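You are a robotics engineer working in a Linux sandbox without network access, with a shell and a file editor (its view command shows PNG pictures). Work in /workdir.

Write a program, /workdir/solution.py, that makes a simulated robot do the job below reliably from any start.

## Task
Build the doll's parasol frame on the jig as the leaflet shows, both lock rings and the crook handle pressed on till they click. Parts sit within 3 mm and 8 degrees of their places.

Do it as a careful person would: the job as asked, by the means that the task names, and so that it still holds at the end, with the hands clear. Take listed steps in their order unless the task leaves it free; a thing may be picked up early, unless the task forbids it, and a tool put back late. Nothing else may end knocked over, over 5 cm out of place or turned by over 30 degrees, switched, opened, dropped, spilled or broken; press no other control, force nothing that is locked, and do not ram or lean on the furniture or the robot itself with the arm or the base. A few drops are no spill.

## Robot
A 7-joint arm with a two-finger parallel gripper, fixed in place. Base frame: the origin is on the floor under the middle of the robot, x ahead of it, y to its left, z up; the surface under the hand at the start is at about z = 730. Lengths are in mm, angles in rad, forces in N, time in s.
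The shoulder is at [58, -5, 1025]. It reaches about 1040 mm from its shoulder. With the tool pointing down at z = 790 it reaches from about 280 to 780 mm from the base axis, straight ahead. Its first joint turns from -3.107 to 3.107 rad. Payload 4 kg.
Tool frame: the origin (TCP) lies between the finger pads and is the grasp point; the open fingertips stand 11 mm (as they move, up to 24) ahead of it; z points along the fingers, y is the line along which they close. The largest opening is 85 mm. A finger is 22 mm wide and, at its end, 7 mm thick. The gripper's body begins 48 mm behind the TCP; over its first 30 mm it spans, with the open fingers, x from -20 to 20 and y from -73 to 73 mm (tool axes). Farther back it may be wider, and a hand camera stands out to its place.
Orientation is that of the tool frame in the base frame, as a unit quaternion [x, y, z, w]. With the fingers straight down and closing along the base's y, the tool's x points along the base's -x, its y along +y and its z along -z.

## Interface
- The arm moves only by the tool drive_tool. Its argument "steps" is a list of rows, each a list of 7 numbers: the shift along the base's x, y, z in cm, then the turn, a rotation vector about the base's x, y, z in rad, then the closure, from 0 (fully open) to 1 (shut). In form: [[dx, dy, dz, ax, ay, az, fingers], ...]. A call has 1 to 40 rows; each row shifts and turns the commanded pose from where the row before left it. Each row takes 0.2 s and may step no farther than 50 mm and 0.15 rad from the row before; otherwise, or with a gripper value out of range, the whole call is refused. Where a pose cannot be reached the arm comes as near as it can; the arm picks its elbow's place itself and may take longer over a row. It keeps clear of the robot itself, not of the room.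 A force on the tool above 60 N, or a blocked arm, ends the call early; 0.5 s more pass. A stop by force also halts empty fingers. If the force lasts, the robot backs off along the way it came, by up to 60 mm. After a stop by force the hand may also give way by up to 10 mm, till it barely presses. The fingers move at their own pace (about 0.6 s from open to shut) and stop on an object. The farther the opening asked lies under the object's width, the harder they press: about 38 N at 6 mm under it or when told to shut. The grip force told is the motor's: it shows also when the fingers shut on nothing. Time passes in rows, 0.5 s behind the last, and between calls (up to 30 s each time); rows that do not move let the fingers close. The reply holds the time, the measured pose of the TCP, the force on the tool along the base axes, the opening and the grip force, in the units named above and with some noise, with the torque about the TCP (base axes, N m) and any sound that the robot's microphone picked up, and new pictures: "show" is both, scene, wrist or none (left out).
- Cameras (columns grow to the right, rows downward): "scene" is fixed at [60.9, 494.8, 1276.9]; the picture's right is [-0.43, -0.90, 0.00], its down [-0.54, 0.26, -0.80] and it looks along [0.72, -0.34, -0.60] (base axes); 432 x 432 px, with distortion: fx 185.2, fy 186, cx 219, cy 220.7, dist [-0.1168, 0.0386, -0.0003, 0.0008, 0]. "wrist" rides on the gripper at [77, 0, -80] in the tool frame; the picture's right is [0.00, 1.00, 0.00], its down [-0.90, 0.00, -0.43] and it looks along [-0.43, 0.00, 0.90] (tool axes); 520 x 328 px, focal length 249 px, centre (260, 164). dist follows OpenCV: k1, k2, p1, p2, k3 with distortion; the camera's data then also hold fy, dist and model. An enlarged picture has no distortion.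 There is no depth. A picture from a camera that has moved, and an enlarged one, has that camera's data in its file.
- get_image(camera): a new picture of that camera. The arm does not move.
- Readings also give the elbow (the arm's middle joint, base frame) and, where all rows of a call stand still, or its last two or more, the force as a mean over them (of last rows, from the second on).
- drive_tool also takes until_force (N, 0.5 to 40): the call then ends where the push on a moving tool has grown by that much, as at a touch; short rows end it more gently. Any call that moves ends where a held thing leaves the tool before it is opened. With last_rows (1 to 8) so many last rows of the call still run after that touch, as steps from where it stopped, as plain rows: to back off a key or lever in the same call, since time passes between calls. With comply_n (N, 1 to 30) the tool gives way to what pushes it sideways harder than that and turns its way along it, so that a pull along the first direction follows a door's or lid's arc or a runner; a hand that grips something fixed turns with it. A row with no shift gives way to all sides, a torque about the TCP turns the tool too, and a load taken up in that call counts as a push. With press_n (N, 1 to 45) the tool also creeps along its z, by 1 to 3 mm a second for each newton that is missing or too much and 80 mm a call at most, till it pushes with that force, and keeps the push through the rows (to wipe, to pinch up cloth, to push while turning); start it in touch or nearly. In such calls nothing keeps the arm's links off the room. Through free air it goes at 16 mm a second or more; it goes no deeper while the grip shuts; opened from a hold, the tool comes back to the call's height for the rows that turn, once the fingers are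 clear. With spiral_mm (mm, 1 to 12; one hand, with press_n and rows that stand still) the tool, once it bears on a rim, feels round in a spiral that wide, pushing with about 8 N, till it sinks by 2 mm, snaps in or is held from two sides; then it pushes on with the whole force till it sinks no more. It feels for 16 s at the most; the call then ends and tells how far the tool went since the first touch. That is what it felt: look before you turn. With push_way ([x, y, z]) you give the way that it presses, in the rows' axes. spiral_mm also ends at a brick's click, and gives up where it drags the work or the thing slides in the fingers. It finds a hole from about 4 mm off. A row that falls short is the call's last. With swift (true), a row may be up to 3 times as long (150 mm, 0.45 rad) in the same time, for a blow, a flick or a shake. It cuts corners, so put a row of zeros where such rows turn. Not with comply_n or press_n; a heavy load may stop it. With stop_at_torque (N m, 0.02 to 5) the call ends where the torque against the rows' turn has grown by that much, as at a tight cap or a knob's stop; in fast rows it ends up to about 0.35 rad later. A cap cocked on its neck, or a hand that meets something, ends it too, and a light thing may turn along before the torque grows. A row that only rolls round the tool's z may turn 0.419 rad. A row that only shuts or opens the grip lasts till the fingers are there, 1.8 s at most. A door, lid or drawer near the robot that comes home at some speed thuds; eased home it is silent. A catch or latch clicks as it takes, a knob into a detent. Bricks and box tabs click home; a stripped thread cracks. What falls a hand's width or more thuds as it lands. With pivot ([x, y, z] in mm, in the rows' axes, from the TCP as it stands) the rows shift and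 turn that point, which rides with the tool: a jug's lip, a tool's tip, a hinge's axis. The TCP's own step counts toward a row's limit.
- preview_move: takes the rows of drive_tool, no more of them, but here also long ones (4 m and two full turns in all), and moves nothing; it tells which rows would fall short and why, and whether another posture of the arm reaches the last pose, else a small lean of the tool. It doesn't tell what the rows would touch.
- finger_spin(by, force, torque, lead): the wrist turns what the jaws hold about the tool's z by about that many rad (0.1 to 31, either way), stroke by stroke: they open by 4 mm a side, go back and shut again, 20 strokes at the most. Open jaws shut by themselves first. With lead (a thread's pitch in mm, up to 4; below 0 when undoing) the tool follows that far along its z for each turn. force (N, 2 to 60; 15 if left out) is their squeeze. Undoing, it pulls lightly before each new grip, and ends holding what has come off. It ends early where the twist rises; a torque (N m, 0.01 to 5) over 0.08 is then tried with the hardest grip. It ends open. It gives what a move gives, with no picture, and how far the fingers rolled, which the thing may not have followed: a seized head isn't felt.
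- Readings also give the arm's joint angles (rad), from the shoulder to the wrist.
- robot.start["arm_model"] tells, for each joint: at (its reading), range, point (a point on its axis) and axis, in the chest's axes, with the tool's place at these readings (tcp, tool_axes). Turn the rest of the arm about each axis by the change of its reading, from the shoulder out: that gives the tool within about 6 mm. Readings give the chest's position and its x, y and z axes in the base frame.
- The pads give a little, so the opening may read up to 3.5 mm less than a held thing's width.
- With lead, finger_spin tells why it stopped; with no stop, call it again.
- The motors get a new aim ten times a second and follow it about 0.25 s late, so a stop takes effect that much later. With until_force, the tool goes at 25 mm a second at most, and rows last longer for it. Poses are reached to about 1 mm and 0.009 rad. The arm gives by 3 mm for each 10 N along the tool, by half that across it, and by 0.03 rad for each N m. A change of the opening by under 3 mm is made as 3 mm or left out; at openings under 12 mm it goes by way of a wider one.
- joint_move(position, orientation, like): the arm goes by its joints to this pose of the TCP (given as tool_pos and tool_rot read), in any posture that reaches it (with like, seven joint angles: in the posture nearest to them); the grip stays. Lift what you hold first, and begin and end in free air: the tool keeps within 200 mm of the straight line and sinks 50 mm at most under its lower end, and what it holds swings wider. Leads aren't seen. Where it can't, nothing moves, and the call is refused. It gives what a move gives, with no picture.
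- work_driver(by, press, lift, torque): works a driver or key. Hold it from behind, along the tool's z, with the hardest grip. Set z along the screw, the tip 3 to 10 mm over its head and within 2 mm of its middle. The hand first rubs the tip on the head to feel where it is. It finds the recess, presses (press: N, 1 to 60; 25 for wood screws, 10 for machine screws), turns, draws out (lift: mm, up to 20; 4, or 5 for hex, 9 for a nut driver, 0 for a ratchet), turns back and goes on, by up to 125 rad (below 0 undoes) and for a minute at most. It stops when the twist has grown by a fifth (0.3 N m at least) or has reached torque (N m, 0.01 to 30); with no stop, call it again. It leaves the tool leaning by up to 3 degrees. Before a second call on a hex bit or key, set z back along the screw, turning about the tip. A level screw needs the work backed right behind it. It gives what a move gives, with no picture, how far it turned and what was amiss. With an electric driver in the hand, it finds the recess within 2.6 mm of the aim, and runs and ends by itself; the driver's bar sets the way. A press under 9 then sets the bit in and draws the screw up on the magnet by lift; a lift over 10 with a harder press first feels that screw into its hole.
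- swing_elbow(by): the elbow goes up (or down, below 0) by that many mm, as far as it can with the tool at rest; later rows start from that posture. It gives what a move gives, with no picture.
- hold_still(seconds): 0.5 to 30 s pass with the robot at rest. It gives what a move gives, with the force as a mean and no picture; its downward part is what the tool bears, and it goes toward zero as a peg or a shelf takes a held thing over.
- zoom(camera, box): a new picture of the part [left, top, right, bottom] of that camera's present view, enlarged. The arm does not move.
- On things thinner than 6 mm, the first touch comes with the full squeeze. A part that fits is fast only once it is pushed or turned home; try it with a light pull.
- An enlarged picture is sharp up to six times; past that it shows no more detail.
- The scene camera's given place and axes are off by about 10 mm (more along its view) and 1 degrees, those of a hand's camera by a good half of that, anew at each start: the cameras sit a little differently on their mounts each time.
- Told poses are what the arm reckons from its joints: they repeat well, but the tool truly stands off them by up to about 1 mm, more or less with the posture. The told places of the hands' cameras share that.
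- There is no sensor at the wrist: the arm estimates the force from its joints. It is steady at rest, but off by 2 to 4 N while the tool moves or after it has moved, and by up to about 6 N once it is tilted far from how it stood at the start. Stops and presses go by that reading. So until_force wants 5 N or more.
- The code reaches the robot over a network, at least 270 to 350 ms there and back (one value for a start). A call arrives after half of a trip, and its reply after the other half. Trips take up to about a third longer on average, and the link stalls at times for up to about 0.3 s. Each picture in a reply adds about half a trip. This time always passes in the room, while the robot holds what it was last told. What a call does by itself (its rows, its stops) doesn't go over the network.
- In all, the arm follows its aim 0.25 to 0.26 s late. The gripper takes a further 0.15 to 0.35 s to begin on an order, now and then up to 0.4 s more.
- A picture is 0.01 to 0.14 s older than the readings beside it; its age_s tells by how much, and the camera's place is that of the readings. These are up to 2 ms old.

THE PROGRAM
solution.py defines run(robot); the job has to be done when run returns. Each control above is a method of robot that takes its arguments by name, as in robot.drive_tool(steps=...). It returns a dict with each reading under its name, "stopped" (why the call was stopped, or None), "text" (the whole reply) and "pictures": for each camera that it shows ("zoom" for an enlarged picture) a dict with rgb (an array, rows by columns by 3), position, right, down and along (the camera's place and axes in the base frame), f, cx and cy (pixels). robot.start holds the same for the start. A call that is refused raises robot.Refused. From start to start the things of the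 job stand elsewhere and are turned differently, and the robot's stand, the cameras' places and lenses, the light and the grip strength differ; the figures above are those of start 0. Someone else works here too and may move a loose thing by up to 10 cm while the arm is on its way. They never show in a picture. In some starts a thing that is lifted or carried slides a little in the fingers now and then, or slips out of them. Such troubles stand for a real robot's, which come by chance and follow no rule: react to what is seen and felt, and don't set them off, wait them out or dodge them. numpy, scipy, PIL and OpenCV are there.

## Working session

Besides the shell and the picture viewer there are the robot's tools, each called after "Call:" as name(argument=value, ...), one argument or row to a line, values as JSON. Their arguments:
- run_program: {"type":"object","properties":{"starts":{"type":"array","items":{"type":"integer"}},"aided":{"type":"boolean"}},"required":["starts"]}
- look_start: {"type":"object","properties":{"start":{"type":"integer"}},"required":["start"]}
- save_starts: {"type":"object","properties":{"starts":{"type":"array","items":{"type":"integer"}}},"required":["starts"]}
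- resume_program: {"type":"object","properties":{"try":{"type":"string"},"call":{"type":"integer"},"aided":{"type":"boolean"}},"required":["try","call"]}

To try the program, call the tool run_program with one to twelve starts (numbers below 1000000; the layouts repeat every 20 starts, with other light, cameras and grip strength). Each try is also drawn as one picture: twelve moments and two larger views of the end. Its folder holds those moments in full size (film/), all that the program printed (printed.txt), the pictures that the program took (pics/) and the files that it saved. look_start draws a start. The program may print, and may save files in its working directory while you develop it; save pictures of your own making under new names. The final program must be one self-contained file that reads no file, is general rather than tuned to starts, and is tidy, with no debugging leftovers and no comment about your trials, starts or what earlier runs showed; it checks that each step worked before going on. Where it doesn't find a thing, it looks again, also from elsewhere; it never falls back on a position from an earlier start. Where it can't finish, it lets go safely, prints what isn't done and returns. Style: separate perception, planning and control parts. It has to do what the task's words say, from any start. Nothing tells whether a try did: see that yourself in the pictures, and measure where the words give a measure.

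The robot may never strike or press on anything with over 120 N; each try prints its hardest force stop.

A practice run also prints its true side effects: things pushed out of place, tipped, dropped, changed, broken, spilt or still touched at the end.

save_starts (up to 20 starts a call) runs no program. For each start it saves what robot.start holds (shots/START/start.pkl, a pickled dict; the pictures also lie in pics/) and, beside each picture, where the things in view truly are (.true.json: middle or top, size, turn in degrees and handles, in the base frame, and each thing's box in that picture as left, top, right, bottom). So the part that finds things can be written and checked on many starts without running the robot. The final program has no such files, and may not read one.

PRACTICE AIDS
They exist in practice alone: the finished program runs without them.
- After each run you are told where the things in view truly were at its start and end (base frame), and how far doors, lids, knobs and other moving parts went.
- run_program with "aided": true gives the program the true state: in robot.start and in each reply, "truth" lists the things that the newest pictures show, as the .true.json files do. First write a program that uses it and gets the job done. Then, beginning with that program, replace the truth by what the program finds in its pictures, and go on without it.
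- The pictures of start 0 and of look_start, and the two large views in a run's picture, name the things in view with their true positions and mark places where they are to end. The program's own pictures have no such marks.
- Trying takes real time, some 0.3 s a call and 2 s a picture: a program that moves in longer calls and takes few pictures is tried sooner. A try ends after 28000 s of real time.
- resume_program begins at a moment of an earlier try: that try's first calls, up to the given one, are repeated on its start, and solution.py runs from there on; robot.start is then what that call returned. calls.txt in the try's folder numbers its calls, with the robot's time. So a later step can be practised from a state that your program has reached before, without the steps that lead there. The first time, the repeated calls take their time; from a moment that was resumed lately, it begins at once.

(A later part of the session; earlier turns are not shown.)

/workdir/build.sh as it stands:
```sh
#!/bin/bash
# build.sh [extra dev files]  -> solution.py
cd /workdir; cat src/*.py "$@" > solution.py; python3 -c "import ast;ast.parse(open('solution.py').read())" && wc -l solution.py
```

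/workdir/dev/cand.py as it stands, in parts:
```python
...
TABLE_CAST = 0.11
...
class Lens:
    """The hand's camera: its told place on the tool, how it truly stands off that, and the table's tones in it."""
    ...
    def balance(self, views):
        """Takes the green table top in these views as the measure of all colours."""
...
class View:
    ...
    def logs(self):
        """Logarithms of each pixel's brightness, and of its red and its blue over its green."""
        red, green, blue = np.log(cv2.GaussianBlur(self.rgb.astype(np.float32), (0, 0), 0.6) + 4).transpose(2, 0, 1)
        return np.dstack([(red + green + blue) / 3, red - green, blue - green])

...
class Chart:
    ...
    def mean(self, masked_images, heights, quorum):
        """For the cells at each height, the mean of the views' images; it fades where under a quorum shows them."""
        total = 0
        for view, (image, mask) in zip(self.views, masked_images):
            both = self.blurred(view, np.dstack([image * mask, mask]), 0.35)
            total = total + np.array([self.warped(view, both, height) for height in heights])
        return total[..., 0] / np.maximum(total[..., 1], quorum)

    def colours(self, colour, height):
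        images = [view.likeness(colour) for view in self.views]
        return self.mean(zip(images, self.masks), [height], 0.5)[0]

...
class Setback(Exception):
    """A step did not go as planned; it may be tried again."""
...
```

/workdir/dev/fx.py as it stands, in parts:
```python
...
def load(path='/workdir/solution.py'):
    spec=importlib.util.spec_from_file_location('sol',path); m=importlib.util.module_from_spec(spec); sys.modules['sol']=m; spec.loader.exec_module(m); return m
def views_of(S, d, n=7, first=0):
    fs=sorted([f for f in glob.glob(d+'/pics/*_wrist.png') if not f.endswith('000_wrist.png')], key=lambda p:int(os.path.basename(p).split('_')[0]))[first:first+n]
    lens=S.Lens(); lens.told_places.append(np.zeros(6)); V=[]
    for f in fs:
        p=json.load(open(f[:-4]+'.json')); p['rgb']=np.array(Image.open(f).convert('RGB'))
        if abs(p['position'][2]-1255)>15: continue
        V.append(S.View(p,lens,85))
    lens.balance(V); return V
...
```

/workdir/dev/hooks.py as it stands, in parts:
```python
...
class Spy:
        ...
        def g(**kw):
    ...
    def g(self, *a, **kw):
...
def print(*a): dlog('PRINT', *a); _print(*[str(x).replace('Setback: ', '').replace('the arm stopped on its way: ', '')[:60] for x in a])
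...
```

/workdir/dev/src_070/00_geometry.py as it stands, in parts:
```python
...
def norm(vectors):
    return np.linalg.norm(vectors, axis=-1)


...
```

Call:
run_program(
  starts=[289,291,130],
  aided=true,
)

```text
start 289: the program ran to its end; ended at 872 s after 379 calls; force stops 0; side effects: none; picture: runs/070_start289/film.png
truly, at the start (base frame, mm): short black notch middle [442.0, -73.0, 754.0], turned -90.0 degrees; yellow stop sleeve middle [582.0, -73.0, 753.0], turned -90.0 degrees; tall green runner middle [442.0, -236.0, 752.0], turned 33.0 degrees; gold tip cup middle [373.0, -148.0, 736.0], turned 105.0 degrees; red collar middle [652.0, -73.0, 751.0], turned -90.0 degrees; long bamboo rib middle [598.0, 589.0, 760.0], turned 3.0 degrees; red stretcher middle [459.0, 583.0, 755.0], turned 3.0 degrees; long bamboo rib middle [600.0, 555.0, 760.0], turned 3.0 degrees; red stretcher middle [461.0, 549.0, 755.0], turned 3.0 degrees; long bamboo rib middle [601.0, 521.0, 760.0], turned 3.0 degrees; red stretcher middle [462.0, 515.0, 755.0], turned 3.0 degrees; long bamboo rib middle [603.0, 487.0, 760.0], turned 3.0 degrees; red stretcher middle [464.0, 481.0, 755.0], turned 3.0 degrees; long bamboo rib middle [604.0, 453.0, 760.0], turned 3.0 degrees; red stretcher middle [466.0, 447.0, 755.0], turned 3.0 degrees; long bamboo rib middle [606.0, 419.0, 760.0], turned 3.0 degrees
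truly, at the end (base frame, mm): short black notch middle [552.0, 170.0, 776.0], turned -30.0 degrees; tall green runner middle [552.0, 170.0, 832.0], turned 90.0 degrees; gold tip cup middle [552.0, 170.0, 896.0], turned 179.0 degrees; red collar middle [552.0, 171.0, 908.0], turned -60.0 degrees; long bamboo rib middle [475.0, 125.0, 778.0], turned -150.0 degrees; red stretcher middle [508.0, 144.0, 801.0], turned -150.0 degrees; long bamboo rib middle [475.0, 215.0, 778.0], turned 150.0 degrees; red stretcher middle [508.0, 196.0, 801.0], turned 150.0 degrees; long bamboo rib middle [552.0, 258.0, 778.0], turned 90.0 degrees; red stretcher middle [552.0, 221.0, 801.0], turned 90.0 degrees; long bamboo rib middle [628.0, 215.0, 778.0], turned 30.0 degrees; red stretcher middle [596.0, 196.0, 801.0], turned 30.0 degrees; long bamboo rib middle [629.0, 125.0, 778.0], turned -30.0 degrees; red stretcher middle [596.0, 144.0, 801.0], turned -31.0 degrees; long bamboo rib middle [552.0, 81.0, 778.0], turned -90.0 degrees; white lock ring middle [552.0, 170.0, 783.0], turned -60.0 degrees
The frame is built.

start 291: the program ran to its end; ended at 914 s after 402 calls; force stops 0; side effects: none; picture: runs/070_start291/film.png
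truly, at the start (base frame, mm): short black notch middle [454.0, 74.0, 742.0], turned -135.0 degrees; yellow stop sleeve middle [499.0, 325.0, 753.0], turned -45.0 degrees; tall green runner middle [575.0, 176.0, 752.0], turned -115.0 degrees; gold tip cup middle [598.0, 247.0, 748.0], turned -150.0 degrees; red collar middle [548.0, 374.0, 751.0], turned -45.0 degrees; long bamboo rib middle [74.0, 822.0, 760.0], turned 37.0 degrees; red stretcher middle [-37.0, 739.0, 755.0], turned 37.0 degrees; long bamboo rib middle [94.0, 795.0, 760.0], turned 37.0 degrees; red stretcher middle [-17.0, 712.0, 755.0], turned 37.0 degrees; long bamboo rib middle [114.0, 768.0, 760.0], turned 37.0 degrees; red stretcher middle [3.0, 684.0, 755.0], turned 37.0 degrees; long bamboo rib middle [135.0, 740.0, 760.0], turned 37.0 degrees; red stretcher middle [24.0, 657.0, 755.0], turned 37.0 degrees; long bamboo rib middle [155.0, 713.0, 760.0], turned 37.0 degrees; red stretcher middle [44.0, 630.0, 755.0], turned 37.0 degrees; long bamboo rib middle [175.0, 686.0, 760.0], turned 37.0 degrees
truly, at the end (base frame, mm): short black notch middle [305.0, 475.0, 776.0], turned -105.0 degrees; tall green runner middle [306.0, 475.0, 832.0], turned -45.0 degrees; gold tip cup middle [306.0, 475.0, 896.0], turned -75.0 degrees; red collar middle [305.0, 475.0, 908.0], turned -15.0 degrees; long bamboo rib middle [283.0, 389.0, 778.0], turned -105.0 degrees; red stretcher middle [293.0, 426.0, 801.0], turned -105.0 degrees; long bamboo rib middle [221.0, 452.0, 778.0], turned -165.0 degrees; red stretcher middle [257.0, 462.0, 801.0], turned -165.0 degrees; long bamboo rib middle [243.0, 538.0, 778.0], turned 135.0 degrees; red stretcher middle [270.0, 511.0, 801.0], turned 135.0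 degrees; long bamboo rib middle [328.0, 561.0, 778.0], turned 75.0 degrees; red stretcher middle [319.0, 524.0, 801.0], turned 75.0 degrees; long bamboo rib middle [392.0, 499.0, 778.0], turned 15.0 degrees; red stretcher middle [354.0, 489.0, 801.0], turned 15.0 degrees; long bamboo rib middle [369.0, 412.0, 778.0], turned -45.0 degrees; red stretcher middle [341.0, 439.0, 801.0], turned -45.0 degrees
The frame is built.

start 130: the program ran to its end; ended at 933 s after 405 calls; force stops 0; side effects: none; picture: runs/070_start130/film.png
truly, at the start (base frame, mm): short black notch middle [442.0, -73.0, 754.0], turned -90.0 degrees; yellow stop sleeve middle [582.0, -73.0, 753.0], turned -90.0 degrees; tall green runner middle [533.0, -241.0, 752.0], turned -85.0 degrees; gold tip cup middle [730.0, -117.0, 736.0], turned 156.0 degrees; red collar middle [652.0, -73.0, 751.0], turned -90.0 degrees; long bamboo rib middle [601.0, 573.0, 760.0], turned -7.0 degrees; red stretcher middle [463.0, 589.0, 755.0], turned -7.0 degrees; long bamboo rib middle [597.0, 540.0, 760.0], turned -7.0 degrees; red stretcher middle [460.0, 555.0, 755.0], turned -7.0 degrees; long bamboo rib middle [593.0, 506.0, 760.0], turned -7.0 degrees; red stretcher middle [456.0, 522.0, 755.0], turned -7.0 degrees; long bamboo rib middle [590.0, 472.0, 760.0], turned -7.0 degrees; red stretcher middle [452.0, 488.0, 755.0], turned -7.0 degrees; long bamboo rib middle [586.0, 438.0, 760.0], turned -7.0 degrees; red stretcher middle [448.0, 454.0, 755.0], turned -7.0 degrees; long bamboo rib middle [582.0, 405.0, 760.0], turned -7.0 degrees
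truly, at the end (base frame, mm): short black notch middle [552.0, 170.0, 776.0], turned -30.0 degrees; tall green runner middle [552.0, 170.0, 832.0], turned -29.0 degrees; gold tip cup middle [552.0, 170.0, 896.0], turned -117.0 degrees; red collar middle [552.0, 170.0, 908.0], turned -59.0 degrees; long bamboo rib middle [475.0, 126.0, 778.0], turned -150.0 degrees; red stretcher middle [508.0, 145.0, 801.0], turned -150.0 degrees; long bamboo rib middle [476.0, 215.0, 778.0], turned 150.0 degrees; red stretcher middle [509.0, 196.0, 801.0], turned 150.0 degrees; long bamboo rib middle [552.0, 259.0, 778.0], turned 90.0 degrees; red stretcher middle [552.0, 221.0, 801.0], turned 90.0 degrees; long bamboo rib middle [629.0, 215.0, 778.0], turned 30.0 degrees; red stretcher middle [596.0, 195.0, 801.0], turned 30.0 degrees; long bamboo rib middle [629.0, 126.0, 778.0], turned -30.0 degrees; red stretcher middle [596.0, 145.0, 801.0], turned -30.0 degrees; long bamboo rib middle [552.0, 83.0, 778.0], turned -90.0 degrees; white lock ring middle [552.0, 170.0, 783.0], turned -58.0 degrees
The frame is built.
```

Call:
save_starts(
  starts=[400,401,402,403,404,405,406,407,408,409,410,411,412,413,414,415,416,417,418,419],
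)

```text
shots/400: start.pkl, pics/000_scene.true.json, pics/000_wrist.true.json
shots/401: start.pkl, pics/000_scene.true.json, pics/000_wrist.true.json
shots/402: start.pkl, pics/000_scene.true.json, pics/000_wrist.true.json
shots/403: start.pkl, pics/000_scene.true.json, pics/000_wrist.true.json
shots/404: start.pkl, pics/000_scene.true.json, pics/000_wrist.true.json
shots/405: start.pkl, pics/000_scene.true.json, pics/000_wrist.true.json
shots/406: start.pkl, pics/000_scene.true.json, pics/000_wrist.true.json
shots/407: start.pkl, pics/000_scene.true.json, pics/000_wrist.true.json
shots/408: start.pkl, pics/000_scene.true.json, pics/000_wrist.true.json
shots/409: start.pkl, pics/000_scene.true.json, pics/000_wrist.true.json
shots/410: start.pkl, pics/000_scene.true.json, pics/000_wrist.true.json
shots/411: start.pkl, pics/000_scene.true.json, pics/000_wrist.true.json
shots/412: start.pkl, pics/000_scene.true.json, pics/000_wrist.true.json
shots/413: start.pkl, pics/000_scene.true.json, pics/000_wrist.true.json
shots/414: start.pkl, pics/000_scene.true.json, pics/000_wrist.true.json
shots/415: start.pkl, pics/000_scene.true.json, pics/000_wrist.true.json
shots/416: start.pkl, pics/000_scene.true.json, pics/000_wrist.true.json
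shots/417: start.pkl, pics/000_scene.true.json, pics/000_wrist.true.json
shots/418: start.pkl, pics/000_scene.true.json, pics/000_wrist.true.json
shots/419: start.pkl, pics/000_scene.true.json, pics/000_wrist.true.json
```

Call:
save_starts(
  starts=[420,421,422,423,424,425,426,427,428,429,430,431,432,433,434,435,436,437,438,439],
)

```text
shots/420: start.pkl, pics/000_scene.true.json, pics/000_wrist.true.json
shots/421: start.pkl, pics/000_scene.true.json, pics/000_wrist.true.json
shots/422: start.pkl, pics/000_scene.true.json, pics/000_wrist.true.json
shots/423: start.pkl, pics/000_scene.true.json, pics/000_wrist.true.json
shots/424: start.pkl, pics/000_scene.true.json, pics/000_wrist.true.json
shots/425: start.pkl, pics/000_scene.true.json, pics/000_wrist.true.json
shots/426: start.pkl, pics/000_scene.true.json, pics/000_wrist.true.json
shots/427: start.pkl, pics/000_scene.true.json, pics/000_wrist.true.json
shots/428: start.pkl, pics/000_scene.true.json, pics/000_wrist.true.json
shots/429: start.pkl, pics/000_scene.true.json, pics/000_wrist.true.json
shots/430: start.pkl, pics/000_scene.true.json, pics/000_wrist.true.json
shots/431: start.pkl, pics/000_scene.true.json, pics/000_wrist.true.json
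shots/432: start.pkl, pics/000_scene.true.json, pics/000_wrist.true.json
shots/433: start.pkl, pics/000_scene.true.json, pics/000_wrist.true.json
shots/434: start.pkl, pics/000_scene.true.json, pics/000_wrist.true.json
shots/435: start.pkl, pics/000_scene.true.json, pics/000_wrist.true.json
shots/436: start.pkl, pics/000_scene.true.json, pics/000_wrist.true.json
shots/437: start.pkl, pics/000_scene.true.json, pics/000_wrist.true.json
shots/438: start.pkl, pics/000_scene.true.json, pics/000_wrist.true.json
shots/439: start.pkl, pics/000_scene.true.json, pics/000_wrist.true.json
```

Call:
save_starts(
  starts=[440,441,442,443,444,445,446,447,448,449,450,451,452,453,454,455,456,457,458,459],
)

```text
shots/440: start.pkl, pics/000_scene.true.json, pics/000_wrist.true.json
shots/441: start.pkl, pics/000_scene.true.json, pics/000_wrist.true.json
shots/442: start.pkl, pics/000_scene.true.json, pics/000_wrist.true.json
shots/443: start.pkl, pics/000_scene.true.json, pics/000_wrist.true.json
shots/444: start.pkl, pics/000_scene.true.json, pics/000_wrist.true.json
shots/445: start.pkl, pics/000_scene.true.json, pics/000_wrist.true.json
shots/446: start.pkl, pics/000_scene.true.json, pics/000_wrist.true.json
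shots/447: start.pkl, pics/000_scene.true.json, pics/000_wrist.true.json
shots/448: start.pkl, pics/000_scene.true.json, pics/000_wrist.true.json
shots/449: start.pkl, pics/000_scene.true.json, pics/000_wrist.true.json
shots/450: start.pkl, pics/000_scene.true.json, pics/000_wrist.true.json
shots/451: start.pkl, pics/000_scene.true.json, pics/000_wrist.true.json
shots/452: start.pkl, pics/000_scene.true.json, pics/000_wrist.true.json
shots/453: start.pkl, pics/000_scene.true.json, pics/000_wrist.true.json
shots/454: start.pkl, pics/000_scene.true.json, pics/000_wrist.true.json
shots/455: start.pkl, pics/000_scene.true.json, pics/000_wrist.true.json
shots/456: start.pkl, pics/000_scene.true.json, pics/000_wrist.true.json
shots/457: start.pkl, pics/000_scene.true.json, pics/000_wrist.true.json
shots/458: start.pkl, pics/000_scene.true.json, pics/000_wrist.true.json
shots/459: start.pkl, pics/000_scene.true.json, pics/000_wrist.true.json
```

```bash
cd /workdir && ./build.sh && cp solution.py dev/solution_070.py; python3 - <<'E'
from PIL import Image, ImageDraw
W,H=170,107
S=Image.new('RGB',(W*10,H*6+H))
for i,n in enumerate(list(range(400,460))+[289,291]):
    f=f'shots/{n}/pics/000_wrist.png' if n>=400 else f'runs/070_start{n}/pics/000_wrist.png'
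    a=Image.open(f).convert('RGB').resize((W,H),Image.LANCZOS); x,y=i%10*W,i//10*H
    S.paste(a,(x,y)); ImageDraw.Draw(S).text((x+70,y+94),str(n),fill=(255,255,0))
S.save('dev/s.png')
E
```

```text
2909 solution.py
```

View /workdir/dev/s.png

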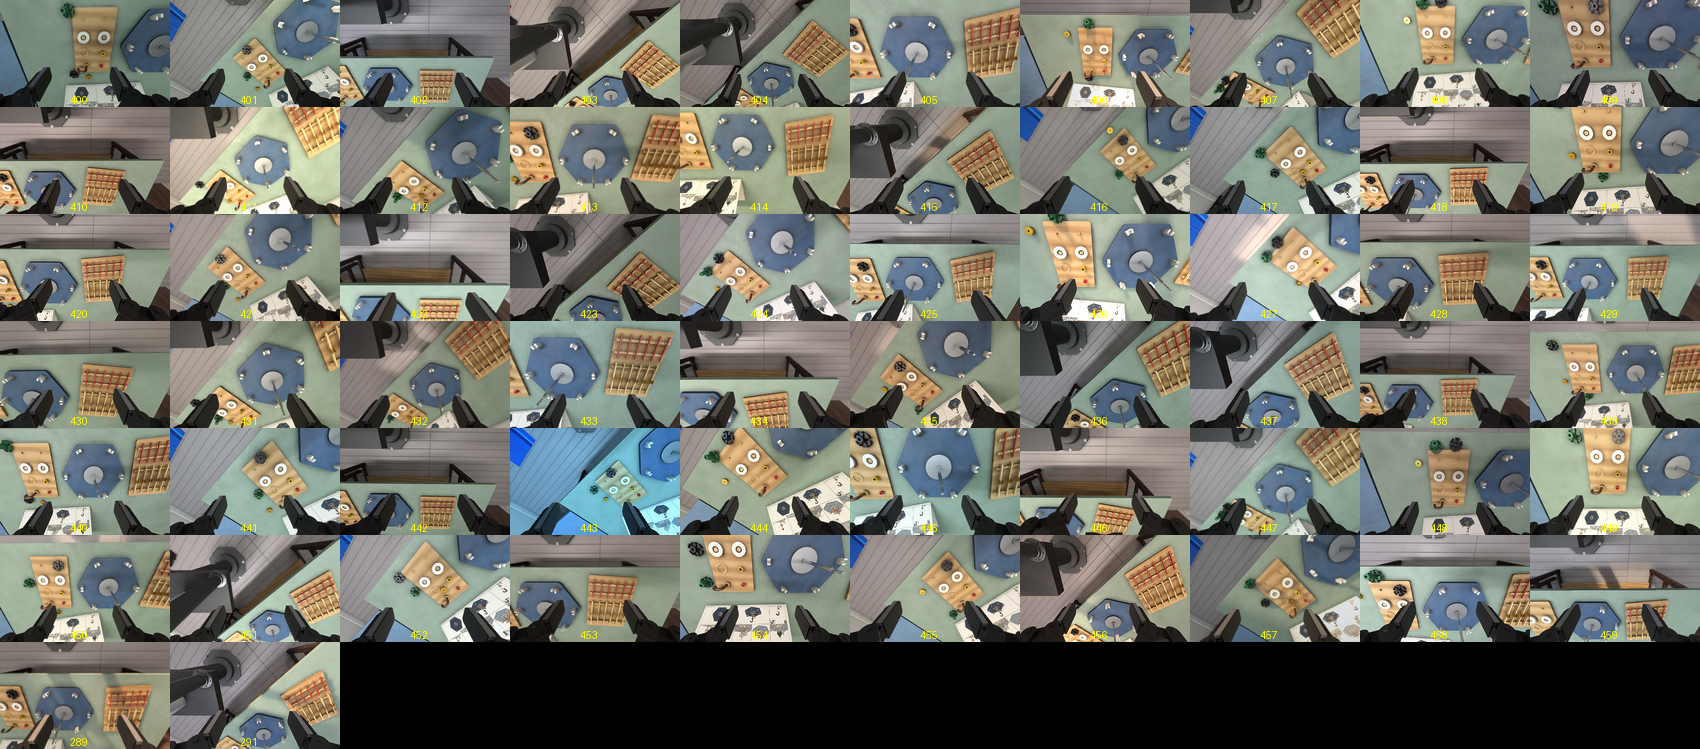

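```bash
cd /workdir && ./build.sh dev/hooks.py
```

```text
3036 solution.py
```

Call:
run_program(
  starts=[443,411,427,406,409,422],
  aided=true,
)

```text
start 443: the program ran to its end; ended at 119 s after 65 calls; force stops 0; side effects: none; picture: runs/074_start443/film.png
truly, at the start (base frame, mm): short black notch middle [477.0, 194.0, 754.0], turned 41.0 degrees; yellow stop sleeve middle [569.0, 325.0, 753.0], turned -45.0 degrees; tall green runner middle [588.0, 104.0, 752.0], turned 78.0 degrees; gold tip cup middle [660.0, 180.0, 736.0], turned -20.0 degrees; red collar middle [619.0, 374.0, 751.0], turned -45.0 degrees; white lock ring middle [520.0, 275.0, 752.0], turned -45.0 degrees; white lock ring middle [579.0, 216.0, 752.0], turned -45.0 degrees; crook handle middle [684.0, 309.0, 774.0], turned -45.0 degrees; hub board middle [574.0, 270.0, 743.0], turned -45.0 degrees
truly, at the end (base frame, mm): short black notch middle [477.0, 194.0, 754.0], turned 41.0 degrees; tall green runner middle [588.0, 104.0, 752.0], turned 78.0 degrees; gold tip cup middle [660.0, 180.0, 736.0], turned -20.0 degrees; white lock ring middle [520.0, 275.0, 752.0], turned -45.0 degrees; white lock ring middle [579.0, 216.0, 752.0], turned -45.0 degrees; crook handle middle [684.0, 309.0, 774.0], turned -45.0 degrees
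Stopped: the jig, the board or the rack is nowhere to be see
Not done: notch, rib, rib, rib, rib, rib, rib, lock ring, sl

start 411: the program ran to its end; ended at 2207 s after 861 calls; force stops 0; side effects: none; picture: runs/074_start411/film.png
truly, at the start (base frame, mm): short black notch middle [454.0, 74.0, 742.0], turned -135.0 degrees; yellow stop sleeve middle [499.0, 325.0, 753.0], turned -45.0 degrees; tall green runner middle [575.0, 176.0, 752.0], turned -115.0 degrees; gold tip cup middle [598.0, 247.0, 748.0], turned -150.0 degrees; red collar middle [548.0, 374.0, 751.0], turned -45.0 degrees; long bamboo rib middle [74.0, 822.0, 760.0], turned 37.0 degrees; red stretcher middle [-37.0, 739.0, 755.0], turned 37.0 degrees; long bamboo rib middle [94.0, 795.0, 760.0], turned 37.0 degrees; red stretcher middle [-17.0, 712.0, 755.0], turned 37.0 degrees; long bamboo rib middle [114.0, 768.0, 760.0], turned 37.0 degrees; red stretcher middle [3.0, 684.0, 755.0], turned 37.0 degrees; long bamboo rib middle [135.0, 740.0, 760.0], turned 37.0 degrees; red stretcher middle [24.0, 657.0, 755.0], turned 37.0 degrees; long bamboo rib middle [155.0, 713.0, 760.0], turned 37.0 degrees; red stretcher middle [44.0, 630.0, 755.0], turned 37.0 degrees; long bamboo rib middle [175.0, 686.0, 760.0], turned 37.0 degrees
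truly, at the end (base frame, mm): tall green runner middle [306.0, 476.0, 832.0], turned -105.0 degrees; gold tip cup middle [306.0, 476.0, 896.0], turned -112.0 degrees; red collar middle [306.0, 476.0, 908.0], turned -15.0 degrees; long bamboo rib middle [219.0, 453.0, 778.0], turned -165.0 degrees; red stretcher middle [293.0, 428.0, 801.0], turned -105.0 degrees; long bamboo rib middle [283.0, 391.0, 778.0], turned -105.0 degrees; red stretcher middle [257.0, 463.0, 801.0], turned -166.0 degrees; long bamboo rib middle [244.0, 538.0, 778.0], turned 135.0 degrees; red stretcher middle [270.0, 512.0, 801.0], turned 135.0 degrees; long bamboo rib middle [329.0, 560.0, 778.0], turned 75.0 degrees; red stretcher middle [319.0, 525.0, 801.0], turned 74.0 degrees; long bamboo rib middle [392.0, 499.0, 778.0], turned 15.0 degrees; red stretcher middle [354.0, 489.0, 801.0], turned 14.0 degrees; long bamboo rib middle [368.0, 414.0, 778.0], turned -45.0 degrees; red stretcher middle [341.0, 441.0, 801.0], turned -45.0 degrees; white lock ring middle [306.0, 476.0, 829.0], turned 125.0 degrees
stopped in row 12: the held thing left the tool; the command
stopped in row 6: the held thing left the tool; the commande
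no rib is to be seen
no rib is to be seen
stopped in row 13: the held thing left the tool; the command
stopped in row 35: the held thing left the tool; the command
no lock ring is to be seen
the lock ring isn't where it was set down
The frame is built.

start 427: the program ran to its end; ended at 1228 s after 499 calls; force stops 0; side effects: none; picture: runs/074_start427/film.png
truly, at the start (base frame, mm): short black notch middle [515.0, 98.0, 750.0], turned 95.0 degrees; yellow stop sleeve middle [597.0, 275.0, 753.0], turned -37.0 degrees; tall green runner middle [575.0, 47.0, 759.0], turned 136.0 degrees; gold tip cup middle [725.0, 215.0, 743.0], turned -117.0 degrees; red collar middle [639.0, 331.0, 751.0], turned -37.0 degrees; white lock ring middle [556.0, 219.0, 752.0], turned -37.0 degrees; white lock ring middle [623.0, 169.0, 752.0], turned -37.0 degrees; crook handle middle [713.0, 276.0, 774.0], turned -37.0 degrees; hub board middle [610.0, 222.0, 743.0], turned -37.0 degrees
truly, at the end (base frame, mm): tall green runner middle [412.0, 440.0, 832.0], turned -165.0 degrees; gold tip cup middle [412.0, 440.0, 896.0], turned -109.0 degrees; red collar middle [411.0, 440.0, 908.0], turned -90.0 degrees; long bamboo rib middle [389.0, 355.0, 778.0], turned -105.0 degrees; red stretcher middle [398.0, 392.0, 801.0], turned -105.0 degrees; long bamboo rib middle [326.0, 417.0, 778.0], turned -165.0 degrees; red stretcher middle [363.0, 427.0, 801.0], turned -165.0 degrees; long bamboo rib middle [349.0, 503.0, 778.0], turned 135.0 degrees; red stretcher middle [376.0, 476.0, 801.0], turned 135.0 degrees; long bamboo rib middle [434.0, 526.0, 778.0], turned 75.0 degrees; red stretcher middle [425.0, 489.0, 801.0], turned 75.0 degrees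; long bamboo rib middle [498.0, 463.0, 778.0], turned 15.0 degrees; red stretcher middle [460.0, 453.0, 801.0], turned 15.0 degrees; long bamboo rib middle [475.0, 377.0, 778.0], turned -45.0 degrees; red stretcher middle [447.0, 405.0, 801.0], turned -45.0 degrees; white lock ring middle [411.0, 440.0, 783.0], turned -30.0 degrees
stopped in row 7: the held thing left the tool; the commande
the stretcher doesn't sit in the fingers as it should
stopped in row 11: the held thing left the tool; the command
The frame is built.

start 406: the program ran to its end; ended at 863 s after 382 calls; force stops 0; side effects: none; picture: runs/074_start406/film.png
truly, at the start (base frame, mm): short black notch middle [767.0, -220.0, 748.0], turned 69.0 degrees; yellow stop sleeve middle [632.0, -123.0, 753.0], turned -90.0 degrees; tall green runner middle [429.0, -195.0, 758.0], turned -100.0 degrees; gold tip cup middle [483.0, -307.0, 736.0], turned -116.0 degrees; red collar middle [702.0, -123.0, 751.0], turned -90.0 degrees; long bamboo rib middle [661.0, 525.0, 760.0], turned -12.0 degrees; long bamboo rib middle [654.0, 492.0, 760.0], turned -12.0 degrees; long bamboo rib middle [647.0, 459.0, 760.0], turned -12.0 degrees; long bamboo rib middle [640.0, 425.0, 760.0], turned -12.0 degrees; long bamboo rib middle [633.0, 392.0, 760.0], turned -12.0 degrees; long bamboo rib middle [626.0, 359.0, 760.0], turned -12.0 degrees; white lock ring middle [562.0, -123.0, 752.0], turned -90.0 degrees; white lock ring middle [562.0, -207.0, 752.0], turned -90.0 degrees; crook handle middle [702.0, -215.0, 774.0], turned -90.0 degrees; hub board middle [597.0, -165.0, 743.0], turned -90.0 degrees; blue frame jig middle [602.0, 120.0, 830.0], turned -90.0 degrees
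truly, at the end (base frame, mm): tall green runner middle [602.0, 120.0, 832.0], turned -30.0 degrees; gold tip cup middle [602.0, 121.0, 896.0], turned -81.0 degrees; red collar middle [602.0, 120.0, 908.0], turned -74.0 degrees; long bamboo rib middle [526.0, 77.0, 778.0], turned -150.0 degrees; red stretcher middle [558.0, 95.0, 801.0], turned -150.0 degrees; long bamboo rib middle [526.0, 164.0, 778.0], turned 150.0 degrees; red stretcher middle [559.0, 145.0, 801.0], turned 150.0 degrees; long bamboo rib middle [602.0, 207.0, 778.0], turned 90.0 degrees; red stretcher middle [603.0, 171.0, 801.0], turned 90.0 degrees; long bamboo rib middle [680.0, 164.0, 778.0], turned 30.0 degrees; red stretcher middle [646.0, 145.0, 801.0], turned 30.0 degrees; long bamboo rib middle [678.0, 76.0, 778.0], turned -30.0 degrees; red stretcher middle [646.0, 95.0, 801.0], turned -29.0 degrees; long bamboo rib middle [603.0, 31.0, 778.0], turned -90.0 degrees; white lock ring middle [602.0, 120.0, 783.0], turned -75.0 degrees; white lock ring middle [602.0, 120.0, 829.0], turned -75.0 degrees
The frame is built.

start 409: the program ran to its end; ended at 892 s after 379 calls; force stops 0; side effects: none; picture: runs/074_start409/film.png
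truly, at the start (base frame, mm): short black notch middle [442.0, -73.0, 754.0], turned -90.0 degrees; yellow stop sleeve middle [582.0, -73.0, 753.0], turned -90.0 degrees; tall green runner middle [442.0, -236.0, 752.0], turned 33.0 degrees; gold tip cup middle [373.0, -148.0, 736.0], turned 105.0 degrees; red collar middle [652.0, -73.0, 751.0], turned -90.0 degrees; long bamboo rib middle [598.0, 589.0, 760.0], turned 3.0 degrees; red stretcher middle [459.0, 583.0, 755.0], turned 3.0 degrees; long bamboo rib middle [600.0, 555.0, 760.0], turned 3.0 degrees; red stretcher middle [461.0, 549.0, 755.0], turned 3.0 degrees; long bamboo rib middle [601.0, 521.0, 760.0], turned 3.0 degrees; red stretcher middle [462.0, 515.0, 755.0], turned 3.0 degrees; long bamboo rib middle [603.0, 487.0, 760.0], turned 3.0 degrees; red stretcher middle [464.0, 481.0, 755.0], turned 3.0 degrees; long bamboo rib middle [604.0, 453.0, 760.0], turned 3.0 degrees; red stretcher middle [466.0, 447.0, 755.0], turned 3.0 degrees; long bamboo rib middle [606.0, 419.0, 760.0], turned 3.0 degrees
truly, at the end (base frame, mm): short black notch middle [552.0, 170.0, 776.0], turned -30.0 degrees; tall green runner middle [552.0, 170.0, 832.0], turned 90.0 degrees; gold tip cup middle [552.0, 170.0, 896.0], turned -167.0 degrees; red collar middle [552.0, 170.0, 908.0], turned -59.0 degrees; long bamboo rib middle [474.0, 126.0, 778.0], turned -150.0 degrees; red stretcher middle [508.0, 145.0, 801.0], turned -150.0 degrees; long bamboo rib middle [476.0, 214.0, 778.0], turned 150.0 degrees; red stretcher middle [508.0, 195.0, 801.0], turned 150.0 degrees; long bamboo rib middle [551.0, 258.0, 778.0], turned 90.0 degrees; red stretcher middle [552.0, 221.0, 801.0], turned 90.0 degrees; long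 bamboo rib middle [629.0, 215.0, 778.0], turned 30.0 degrees; red stretcher middle [596.0, 195.0, 801.0], turned 30.0 degrees; long bamboo rib middle [629.0, 126.0, 778.0], turned -30.0 degrees; red stretcher middle [596.0, 145.0, 801.0], turned -30.0 degrees; long bamboo rib middle [551.0, 82.0, 778.0], turned -90.0 degrees; white lock ring middle [552.0, 170.0, 783.0], turned -60.0 degrees
The frame is built.

start 422: the program ran to its end; ended at 1029 s after 440 calls; force stops 0; side effects: none; picture: runs/074_start422/film.png
truly, at the start (base frame, mm): short black notch middle [369.0, -107.0, 748.0], turned 100.0 degrees; yellow stop sleeve middle [573.0, -79.0, 753.0], turned -86.0 degrees; tall green runner middle [434.0, -202.0, 764.0], turned -154.0 degrees; gold tip cup middle [737.0, -212.0, 736.0], turned 20.0 degrees; long bamboo rib middle [625.0, 576.0, 760.0], turned -1.0 degrees; red stretcher middle [487.0, 577.0, 755.0], turned -1.0 degrees; long bamboo rib middle [625.0, 542.0, 760.0], turned -1.0 degrees; red stretcher middle [486.0, 543.0, 755.0], turned -1.0 degrees; long bamboo rib middle [625.0, 508.0, 760.0], turned -1.0 degrees; red stretcher middle [486.0, 509.0, 755.0], turned -1.0 degrees; long bamboo rib middle [624.0, 474.0, 760.0], turned -1.0 degrees; red stretcher middle [486.0, 475.0, 755.0], turned -1.0 degrees; long bamboo rib middle [624.0, 440.0, 760.0], turned -1.0 degrees; red stretcher middle [485.0, 441.0, 755.0], turned -1.0 degrees; long bamboo rib middle [624.0, 406.0, 760.0], turned -1.0 degrees; red stretcher middle [485.0, 407.0, 755.0], turned -1.0 degrees
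truly, at the end (base frame, mm): tall green runner middle [552.0, 170.0, 832.0], turned -148.0 degrees; gold tip cup middle [552.0, 171.0, 896.0], turned 81.0 degrees; red collar middle [552.0, 171.0, 908.0], turned -80.0 degrees; long bamboo rib middle [475.0, 126.0, 778.0], turned -150.0 degrees; red stretcher middle [507.0, 144.0, 801.0], turned -150.0 degrees; long bamboo rib middle [476.0, 215.0, 778.0], turned 150.0 degrees; red stretcher middle [508.0, 197.0, 801.0], turned 150.0 degrees; long bamboo rib middle [553.0, 260.0, 778.0], turned 90.0 degrees; red stretcher middle [553.0, 221.0, 801.0], turned 90.0 degrees; long bamboo rib middle [628.0, 214.0, 778.0], turned 30.0 degrees; red stretcher middle [596.0, 196.0, 801.0], turned 30.0 degrees; long bamboo rib middle [630.0, 126.0, 778.0], turned -30.0 degrees; red stretcher middle [598.0, 144.0, 801.0], turned -30.0 degrees; long bamboo rib middle [551.0, 82.0, 778.0], turned -90.0 degrees; red stretcher middle [552.0, 120.0, 801.0], turned -91.0 degrees; white lock ring middle [552.0, 170.0, 783.0], turned -73.0 degrees
stopped in row 11: the held thing left the tool; the command
The frame is built.
```

```bash
cd /workdir && ./build.sh; grep -n 'TABLE_CAST' src/*.py | head -3; sed -n '250,268p' src/10_models.py; python3 - <<'E'
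import sys; sys.path.insert(0,'/workdir/dev')
from fx import *
S=load('/workdir/dev/cand.py'); np.set_printoptions(precision=2,suppress=True)
ims=[]
for d in ('074_start443','074_start411','074_start409'):
    V=views_of(S,'runs/'+d); L=V[0].lens
    print(d,len(L.table_tones),np.median(L.table_tones,0))
    jig={'074_start443':(376,476),'074_start411':(306,476),'074_start409':(552,170)}[d]
    ims.append(np.hstack([V[k].rgb for k in (1,3,4)]))
    for k,(x,y) in ((3,(330,20)),(3,(260,164))): print('  ',V[k].rgb[y,x],V[k].logs[y,x])
Image.fromarray(np.vstack(ims)).save('dev/s.png')
E
```

```text
2909 solution.py
src/20_fitting.py:8:TABLE_CAST = 0.11
src/20_fitting.py:35:        warmth, pinkness = red - blue, red + blue + 2 * TABLE_CAST
src/20_fitting.py:97:        redness, yellowness = red - TABLE_CAST, TABLE_CAST - blue
            for x, z, width in ((0, 25, 13), (18, 40, 48.9)) for side in (1, -1) for past in (4.5, 2.5)]
    return with_reversed(over, -2.3) + [replace(grip, firm=False) for grip in across + with_reversed(flat, 0.3)]


# Colours are ranges of brightness, hue (degrees, from yellow towards red) and chroma; see View.tint.
TABLE_TOP = ((-0.5, 0.25), (-53, -32), (0.12, 0.19))
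WOOD = ((-1.0, 0.35), (26, 37), (0.33, 0.48))
BAMBOO = ((-0.9, 0.6), (14, 22), (0.3, 0.6))
BLUE = ((-0.8, 0.0), (-143, -127), (0.2, 0.35))
WHITE = ((0.2, 0.9), (-180, 180), (0, 0.11))
BLACK = ((-2.5, -0.7), (-180, 180), (0, 0.12))
GREEN = ((-1.7, -0.4), (-64, -44), (0.35, 0.85))
GOLD = ((-1.2, 0.5), (5, 18), (0.7, 1.8))
RED = ((-1.3, 0.0), (68, 96), (0.6, 1.4))
BROWN = ((-1.4, -0.45), (39, 60), (0.3, 0.7))


@dataclass(eq=False)
class Kind:
074_start443 574 [ 5.12 -0.2  -0.11]
   [123 205 228] [ 5.21 -0.5   0.1 ]
   [103 174 194] [ 5.05 -0.51  0.11]
074_start411 2120 [ 5.35 -0.05 -0.2 ]
   [229 243 200] [ 5.43 -0.06 -0.19]
   [221 181 125] [ 5.15  0.19 -0.36]
074_start409 2103 [ 4.96 -0.09 -0.08]
   [132 148 135] [ 4.95 -0.1  -0.09]
   [127 139 128] [ 4.92 -0.08 -0.08]
```

View /workdir/dev/s.png

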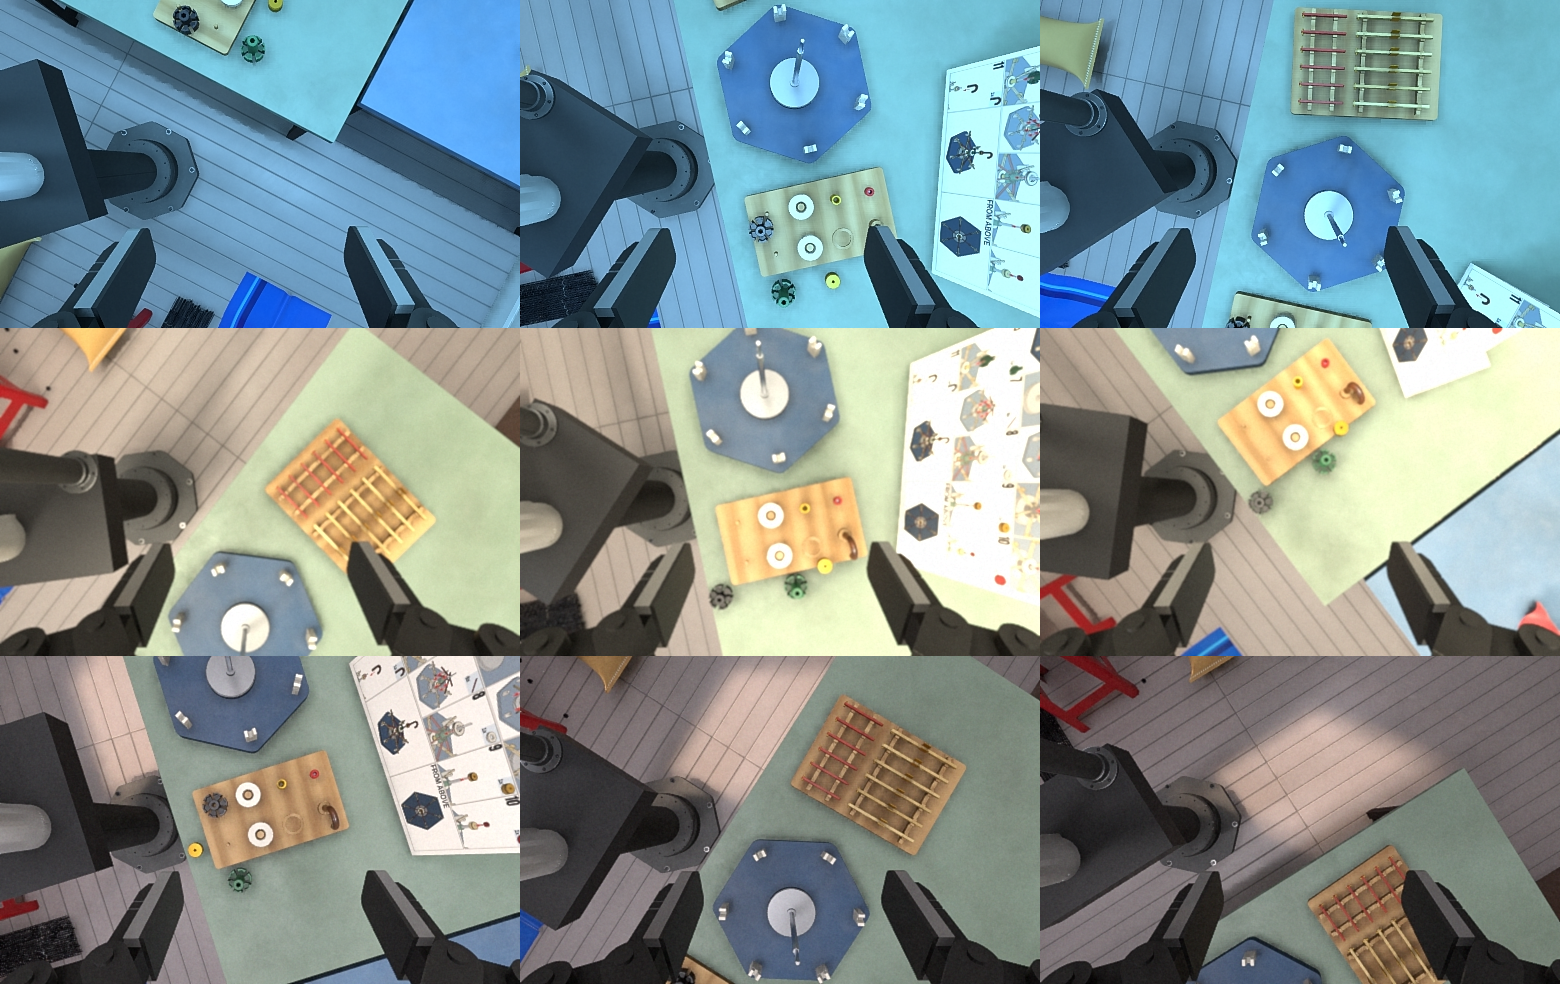

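```bash
cd /workdir && grep -n '^from\|^import' src/00_geometry.py && cp dev/cand.py dev/old.py && dev/ed.sh <<'E'
sub(P, '''        """Takes the green table top in these views as the measure of all colours."""
''', '''        """Takes the table top, the greenest wide surface in these views, as the measure of all colours."""
''')
sub(P, '''        warmth, pinkness = red - blue, red + blue + 2 * TABLE_CAST
        green = (brightness > 4) & (tones[:, 1:].max(1) < 0.02) & (np.abs(pinkness) < 0.14)
        if not green.any():
            raise Setback("the table isn't to be seen")
''', '''        warmth, pinkness = red - blue, red + blue
        lit, casts = brightness > np.median(brightness) - 0.6, np.c_[warmth / 2, pinkness]
        alike = lit * cKDTree(casts[lit]).query_ball_point(casts, 0.05, return_length=True)
        greenest = np.where(alike > alike.max() / 4, pinkness, np.inf).argmin()
        green = lit & (norm(casts - casts[greenest]) < 0.14)
''')
E
grep -q cKDTree src/00_geometry.py || sed -i 's/^from scipy.spatial import \(.*\)$/from scipy.spatial import \1, cKDTree/' src/00_geometry.py; grep -n 'scipy.spatial' src/00_geometry.py; cat src/*.py > dev/cand.py
cat > dev/bal.py <<'E'
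import sys,time; sys.path.insert(0,'/workdir/dev')
from fx import *
S=load('/workdir/dev/cand.py'); O=load('/workdir/dev/old.py'); np.set_printoptions(precision=2,suppress=True)
ds=[l.split()[0] for l in open('dev/fx.txt')]+['074_start%d'%n for n in (443,411,427,406,409,422)]
for d in ds[int(sys.argv[1])::2]:
    t=time.process_time(); V=views_of(S,'runs/'+d); L=V[0].lens; new=np.median(L.table_tones,0); n=len(L.table_tones); t=time.process_time()-t
    Lo=O.Lens(); Lo.balance(V); old=np.median(Lo.table_tones,0)
    worst=0; rgbs=[v.rgb for v in V]
    for gains in ((1,.75,.5),(.55,.85,1),(.75,1,.7),(1,.7,1),(.45,.45,.45)):
        for v,r in zip(V,rgbs): v.rgb=((r+4.)*gains-4).clip(0,255).astype(np.uint8)
        L.balance(V); g=np.log(gains); worst=max(worst,np.abs(np.median(L.table_tones,0)-new-[g.mean(),g[0]-g[1],g[2]-g[1]]).max())
    print(d,'diff %.3f share %.2f cast %.3f cpu %.1f'%(np.abs(new-old).max(),n/len(Lo.table_tones),worst,t),n,new,flush=True)
E
(timeout 560 python3 dev/bal.py 0 > dev/fx0.txt &  timeout 560 python3 dev/bal.py 1 > dev/fx1.txt; wait); cat dev/fx0.txt dev/fx1.txt > dev/bal.txt; wc -l < dev/bal.txt; sort -k3,3nr dev/bal.txt | head -5; echo; sort -k5,5n dev/bal.txt | head -3; echo; sort -k7,7nr dev/bal.txt | head -3
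```

```text
7:import contextlib
8:import functools
9:import itertools
10:import re
11:from dataclasses import dataclass, field, replace
13:import cv2
14:import numpy as np
15:from scipy.ndimage import map_coordinates
16:from scipy.spatial import ConvexHull, KDTree
17:from scipy.spatial.distance import cdist
18:from scipy.spatial.transform import Rotation
16:from scipy.spatial import ConvexHull, KDTree, cKDTree
17:from scipy.spatial.distance import cdist
18:from scipy.spatial.transform import Rotation
115
074_start443 diff 0.299 share 3.79 cast 0.005 cpu 0.2 2178 [ 5.15 -0.5   0.11]
032_start106 diff 0.001 share 0.99 cast 0.006 cpu 0.2 1853 [ 5.14 -0.13 -0.14]
039_start177 diff 0.001 share 0.99 cast 0.008 cpu 0.3 2316 [ 4.91 -0.18 -0.1 ]
022_start1 diff 0.000 share 1.00 cast 0.007 cpu 0.3 2065 [ 5.05 -0.12 -0.12]
022_start17 diff 0.000 share 1.00 cast 0.007 cpu 0.2 2287 [ 5.05 -0.08 -0.13]

027_start12 diff 0.000 share 0.98 cast 0.009 cpu 0.3 1988 [ 4.8  -0.13 -0.17]
032_start106 diff 0.001 share 0.99 cast 0.006 cpu 0.2 1853 [ 5.14 -0.13 -0.14]
039_start177 diff 0.001 share 0.99 cast 0.008 cpu 0.3 2316 [ 4.91 -0.18 -0.1 ]

027_start7 diff 0.000 share 1.00 cast 0.010 cpu 0.3 2132 [ 4.76 -0.07 -0.13]
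027_start12 diff 0.000 share 0.98 cast 0.009 cpu 0.3 1988 [ 4.8  -0.13 -0.17]
032_start101 diff 0.000 share 1.00 cast 0.009 cpu 0.3 2113 [ 4.89 -0.12 -0.05]
```

Call:
save_starts(
  starts=[460,461,462,463,464,465,466,467,468,469,470,471,472,473,474,475,476,477,478,479],
)

```text
shots/460: start.pkl, pics/000_scene.true.json, pics/000_wrist.true.json
shots/461: start.pkl, pics/000_scene.true.json, pics/000_wrist.true.json
shots/462: start.pkl, pics/000_scene.true.json, pics/000_wrist.true.json
shots/463: start.pkl, pics/000_scene.true.json, pics/000_wrist.true.json
shots/464: start.pkl, pics/000_scene.true.json, pics/000_wrist.true.json
shots/465: start.pkl, pics/000_scene.true.json, pics/000_wrist.true.json
shots/466: start.pkl, pics/000_scene.true.json, pics/000_wrist.true.json
shots/467: start.pkl, pics/000_scene.true.json, pics/000_wrist.true.json
shots/468: start.pkl, pics/000_scene.true.json, pics/000_wrist.true.json
shots/469: start.pkl, pics/000_scene.true.json, pics/000_wrist.true.json
shots/470: start.pkl, pics/000_scene.true.json, pics/000_wrist.true.json
shots/471: start.pkl, pics/000_scene.true.json, pics/000_wrist.true.json
shots/472: start.pkl, pics/000_scene.true.json, pics/000_wrist.true.json
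shots/473: start.pkl, pics/000_scene.true.json, pics/000_wrist.true.json
shots/474: start.pkl, pics/000_scene.true.json, pics/000_wrist.true.json
shots/475: start.pkl, pics/000_scene.true.json, pics/000_wrist.true.json
shots/476: start.pkl, pics/000_scene.true.json, pics/000_wrist.true.json
shots/477: start.pkl, pics/000_scene.true.json, pics/000_wrist.true.json
shots/478: start.pkl, pics/000_scene.true.json, pics/000_wrist.true.json
shots/479: start.pkl, pics/000_scene.true.json, pics/000_wrist.true.json
```

Call:
save_starts(
  starts=[480,481,482,483,484,485,486,487,488,489,490,491,492,493,494,495,496,497,498,499],
)

```text
shots/480: start.pkl, pics/000_scene.true.json, pics/000_wrist.true.json
shots/481: start.pkl, pics/000_scene.true.json, pics/000_wrist.true.json
shots/482: start.pkl, pics/000_scene.true.json, pics/000_wrist.true.json
shots/483: start.pkl, pics/000_scene.true.json, pics/000_wrist.true.json
shots/484: start.pkl, pics/000_scene.true.json, pics/000_wrist.true.json
shots/485: start.pkl, pics/000_scene.true.json, pics/000_wrist.true.json
shots/486: start.pkl, pics/000_scene.true.json, pics/000_wrist.true.json
shots/487: start.pkl, pics/000_scene.true.json, pics/000_wrist.true.json
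shots/488: start.pkl, pics/000_scene.true.json, pics/000_wrist.true.json
shots/489: start.pkl, pics/000_scene.true.json, pics/000_wrist.true.json
shots/490: start.pkl, pics/000_scene.true.json, pics/000_wrist.true.json
shots/491: start.pkl, pics/000_scene.true.json, pics/000_wrist.true.json
shots/492: start.pkl, pics/000_scene.true.json, pics/000_wrist.true.json
shots/493: start.pkl, pics/000_scene.true.json, pics/000_wrist.true.json
shots/494: start.pkl, pics/000_scene.true.json, pics/000_wrist.true.json
shots/495: start.pkl, pics/000_scene.true.json, pics/000_wrist.true.json
shots/496: start.pkl, pics/000_scene.true.json, pics/000_wrist.true.json
shots/497: start.pkl, pics/000_scene.true.json, pics/000_wrist.true.json
shots/498: start.pkl, pics/000_scene.true.json, pics/000_wrist.true.json
shots/499: start.pkl, pics/000_scene.true.json, pics/000_wrist.true.json
```

Call:
save_starts(
  starts=[500,501,502,503,504,505,506,507,508,509,510,511,512,513,514,515,516,517,518,519],
)

```text
shots/500: start.pkl, pics/000_scene.true.json, pics/000_wrist.true.json
shots/501: start.pkl, pics/000_scene.true.json, pics/000_wrist.true.json
shots/502: start.pkl, pics/000_scene.true.json, pics/000_wrist.true.json
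shots/503: start.pkl, pics/000_scene.true.json, pics/000_wrist.true.json
shots/504: start.pkl, pics/000_scene.true.json, pics/000_wrist.true.json
shots/505: start.pkl, pics/000_scene.true.json, pics/000_wrist.true.json
shots/506: start.pkl, pics/000_scene.true.json, pics/000_wrist.true.json
shots/507: start.pkl, pics/000_scene.true.json, pics/000_wrist.true.json
shots/508: start.pkl, pics/000_scene.true.json, pics/000_wrist.true.json
shots/509: start.pkl, pics/000_scene.true.json, pics/000_wrist.true.json
shots/510: start.pkl, pics/000_scene.true.json, pics/000_wrist.true.json
shots/511: start.pkl, pics/000_scene.true.json, pics/000_wrist.true.json
shots/512: start.pkl, pics/000_scene.true.json, pics/000_wrist.true.json
shots/513: start.pkl, pics/000_scene.true.json, pics/000_wrist.true.json
shots/514: start.pkl, pics/000_scene.true.json, pics/000_wrist.true.json
shots/515: start.pkl, pics/000_scene.true.json, pics/000_wrist.true.json
shots/516: start.pkl, pics/000_scene.true.json, pics/000_wrist.true.json
shots/517: start.pkl, pics/000_scene.true.json, pics/000_wrist.true.json
shots/518: start.pkl, pics/000_scene.true.json, pics/000_wrist.true.json
shots/519: start.pkl, pics/000_scene.true.json, pics/000_wrist.true.json
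```

Call:
save_starts(
  starts=[520,521,522,523,524,525,526,527,528,529,530,531,532,533,534,535,536,537,538,539],
)

```text
shots/520: start.pkl, pics/000_scene.true.json, pics/000_wrist.true.json
shots/521: start.pkl, pics/000_scene.true.json, pics/000_wrist.true.json
shots/522: start.pkl, pics/000_scene.true.json, pics/000_wrist.true.json
shots/523: start.pkl, pics/000_scene.true.json, pics/000_wrist.true.json
shots/524: start.pkl, pics/000_scene.true.json, pics/000_wrist.true.json
shots/525: start.pkl, pics/000_scene.true.json, pics/000_wrist.true.json
shots/526: start.pkl, pics/000_scene.true.json, pics/000_wrist.true.json
shots/527: start.pkl, pics/000_scene.true.json, pics/000_wrist.true.json
shots/528: start.pkl, pics/000_scene.true.json, pics/000_wrist.true.json
shots/529: start.pkl, pics/000_scene.true.json, pics/000_wrist.true.json
shots/530: start.pkl, pics/000_scene.true.json, pics/000_wrist.true.json
shots/531: start.pkl, pics/000_scene.true.json, pics/000_wrist.true.json
shots/532: start.pkl, pics/000_scene.true.json, pics/000_wrist.true.json
shots/533: start.pkl, pics/000_scene.true.json, pics/000_wrist.true.json
shots/534: start.pkl, pics/000_scene.true.json, pics/000_wrist.true.json
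shots/535: start.pkl, pics/000_scene.true.json, pics/000_wrist.true.json
shots/536: start.pkl, pics/000_scene.true.json, pics/000_wrist.true.json
shots/537: start.pkl, pics/000_scene.true.json, pics/000_wrist.true.json
shots/538: start.pkl, pics/000_scene.true.json, pics/000_wrist.true.json
shots/539: start.pkl, pics/000_scene.true.json, pics/000_wrist.true.json
```

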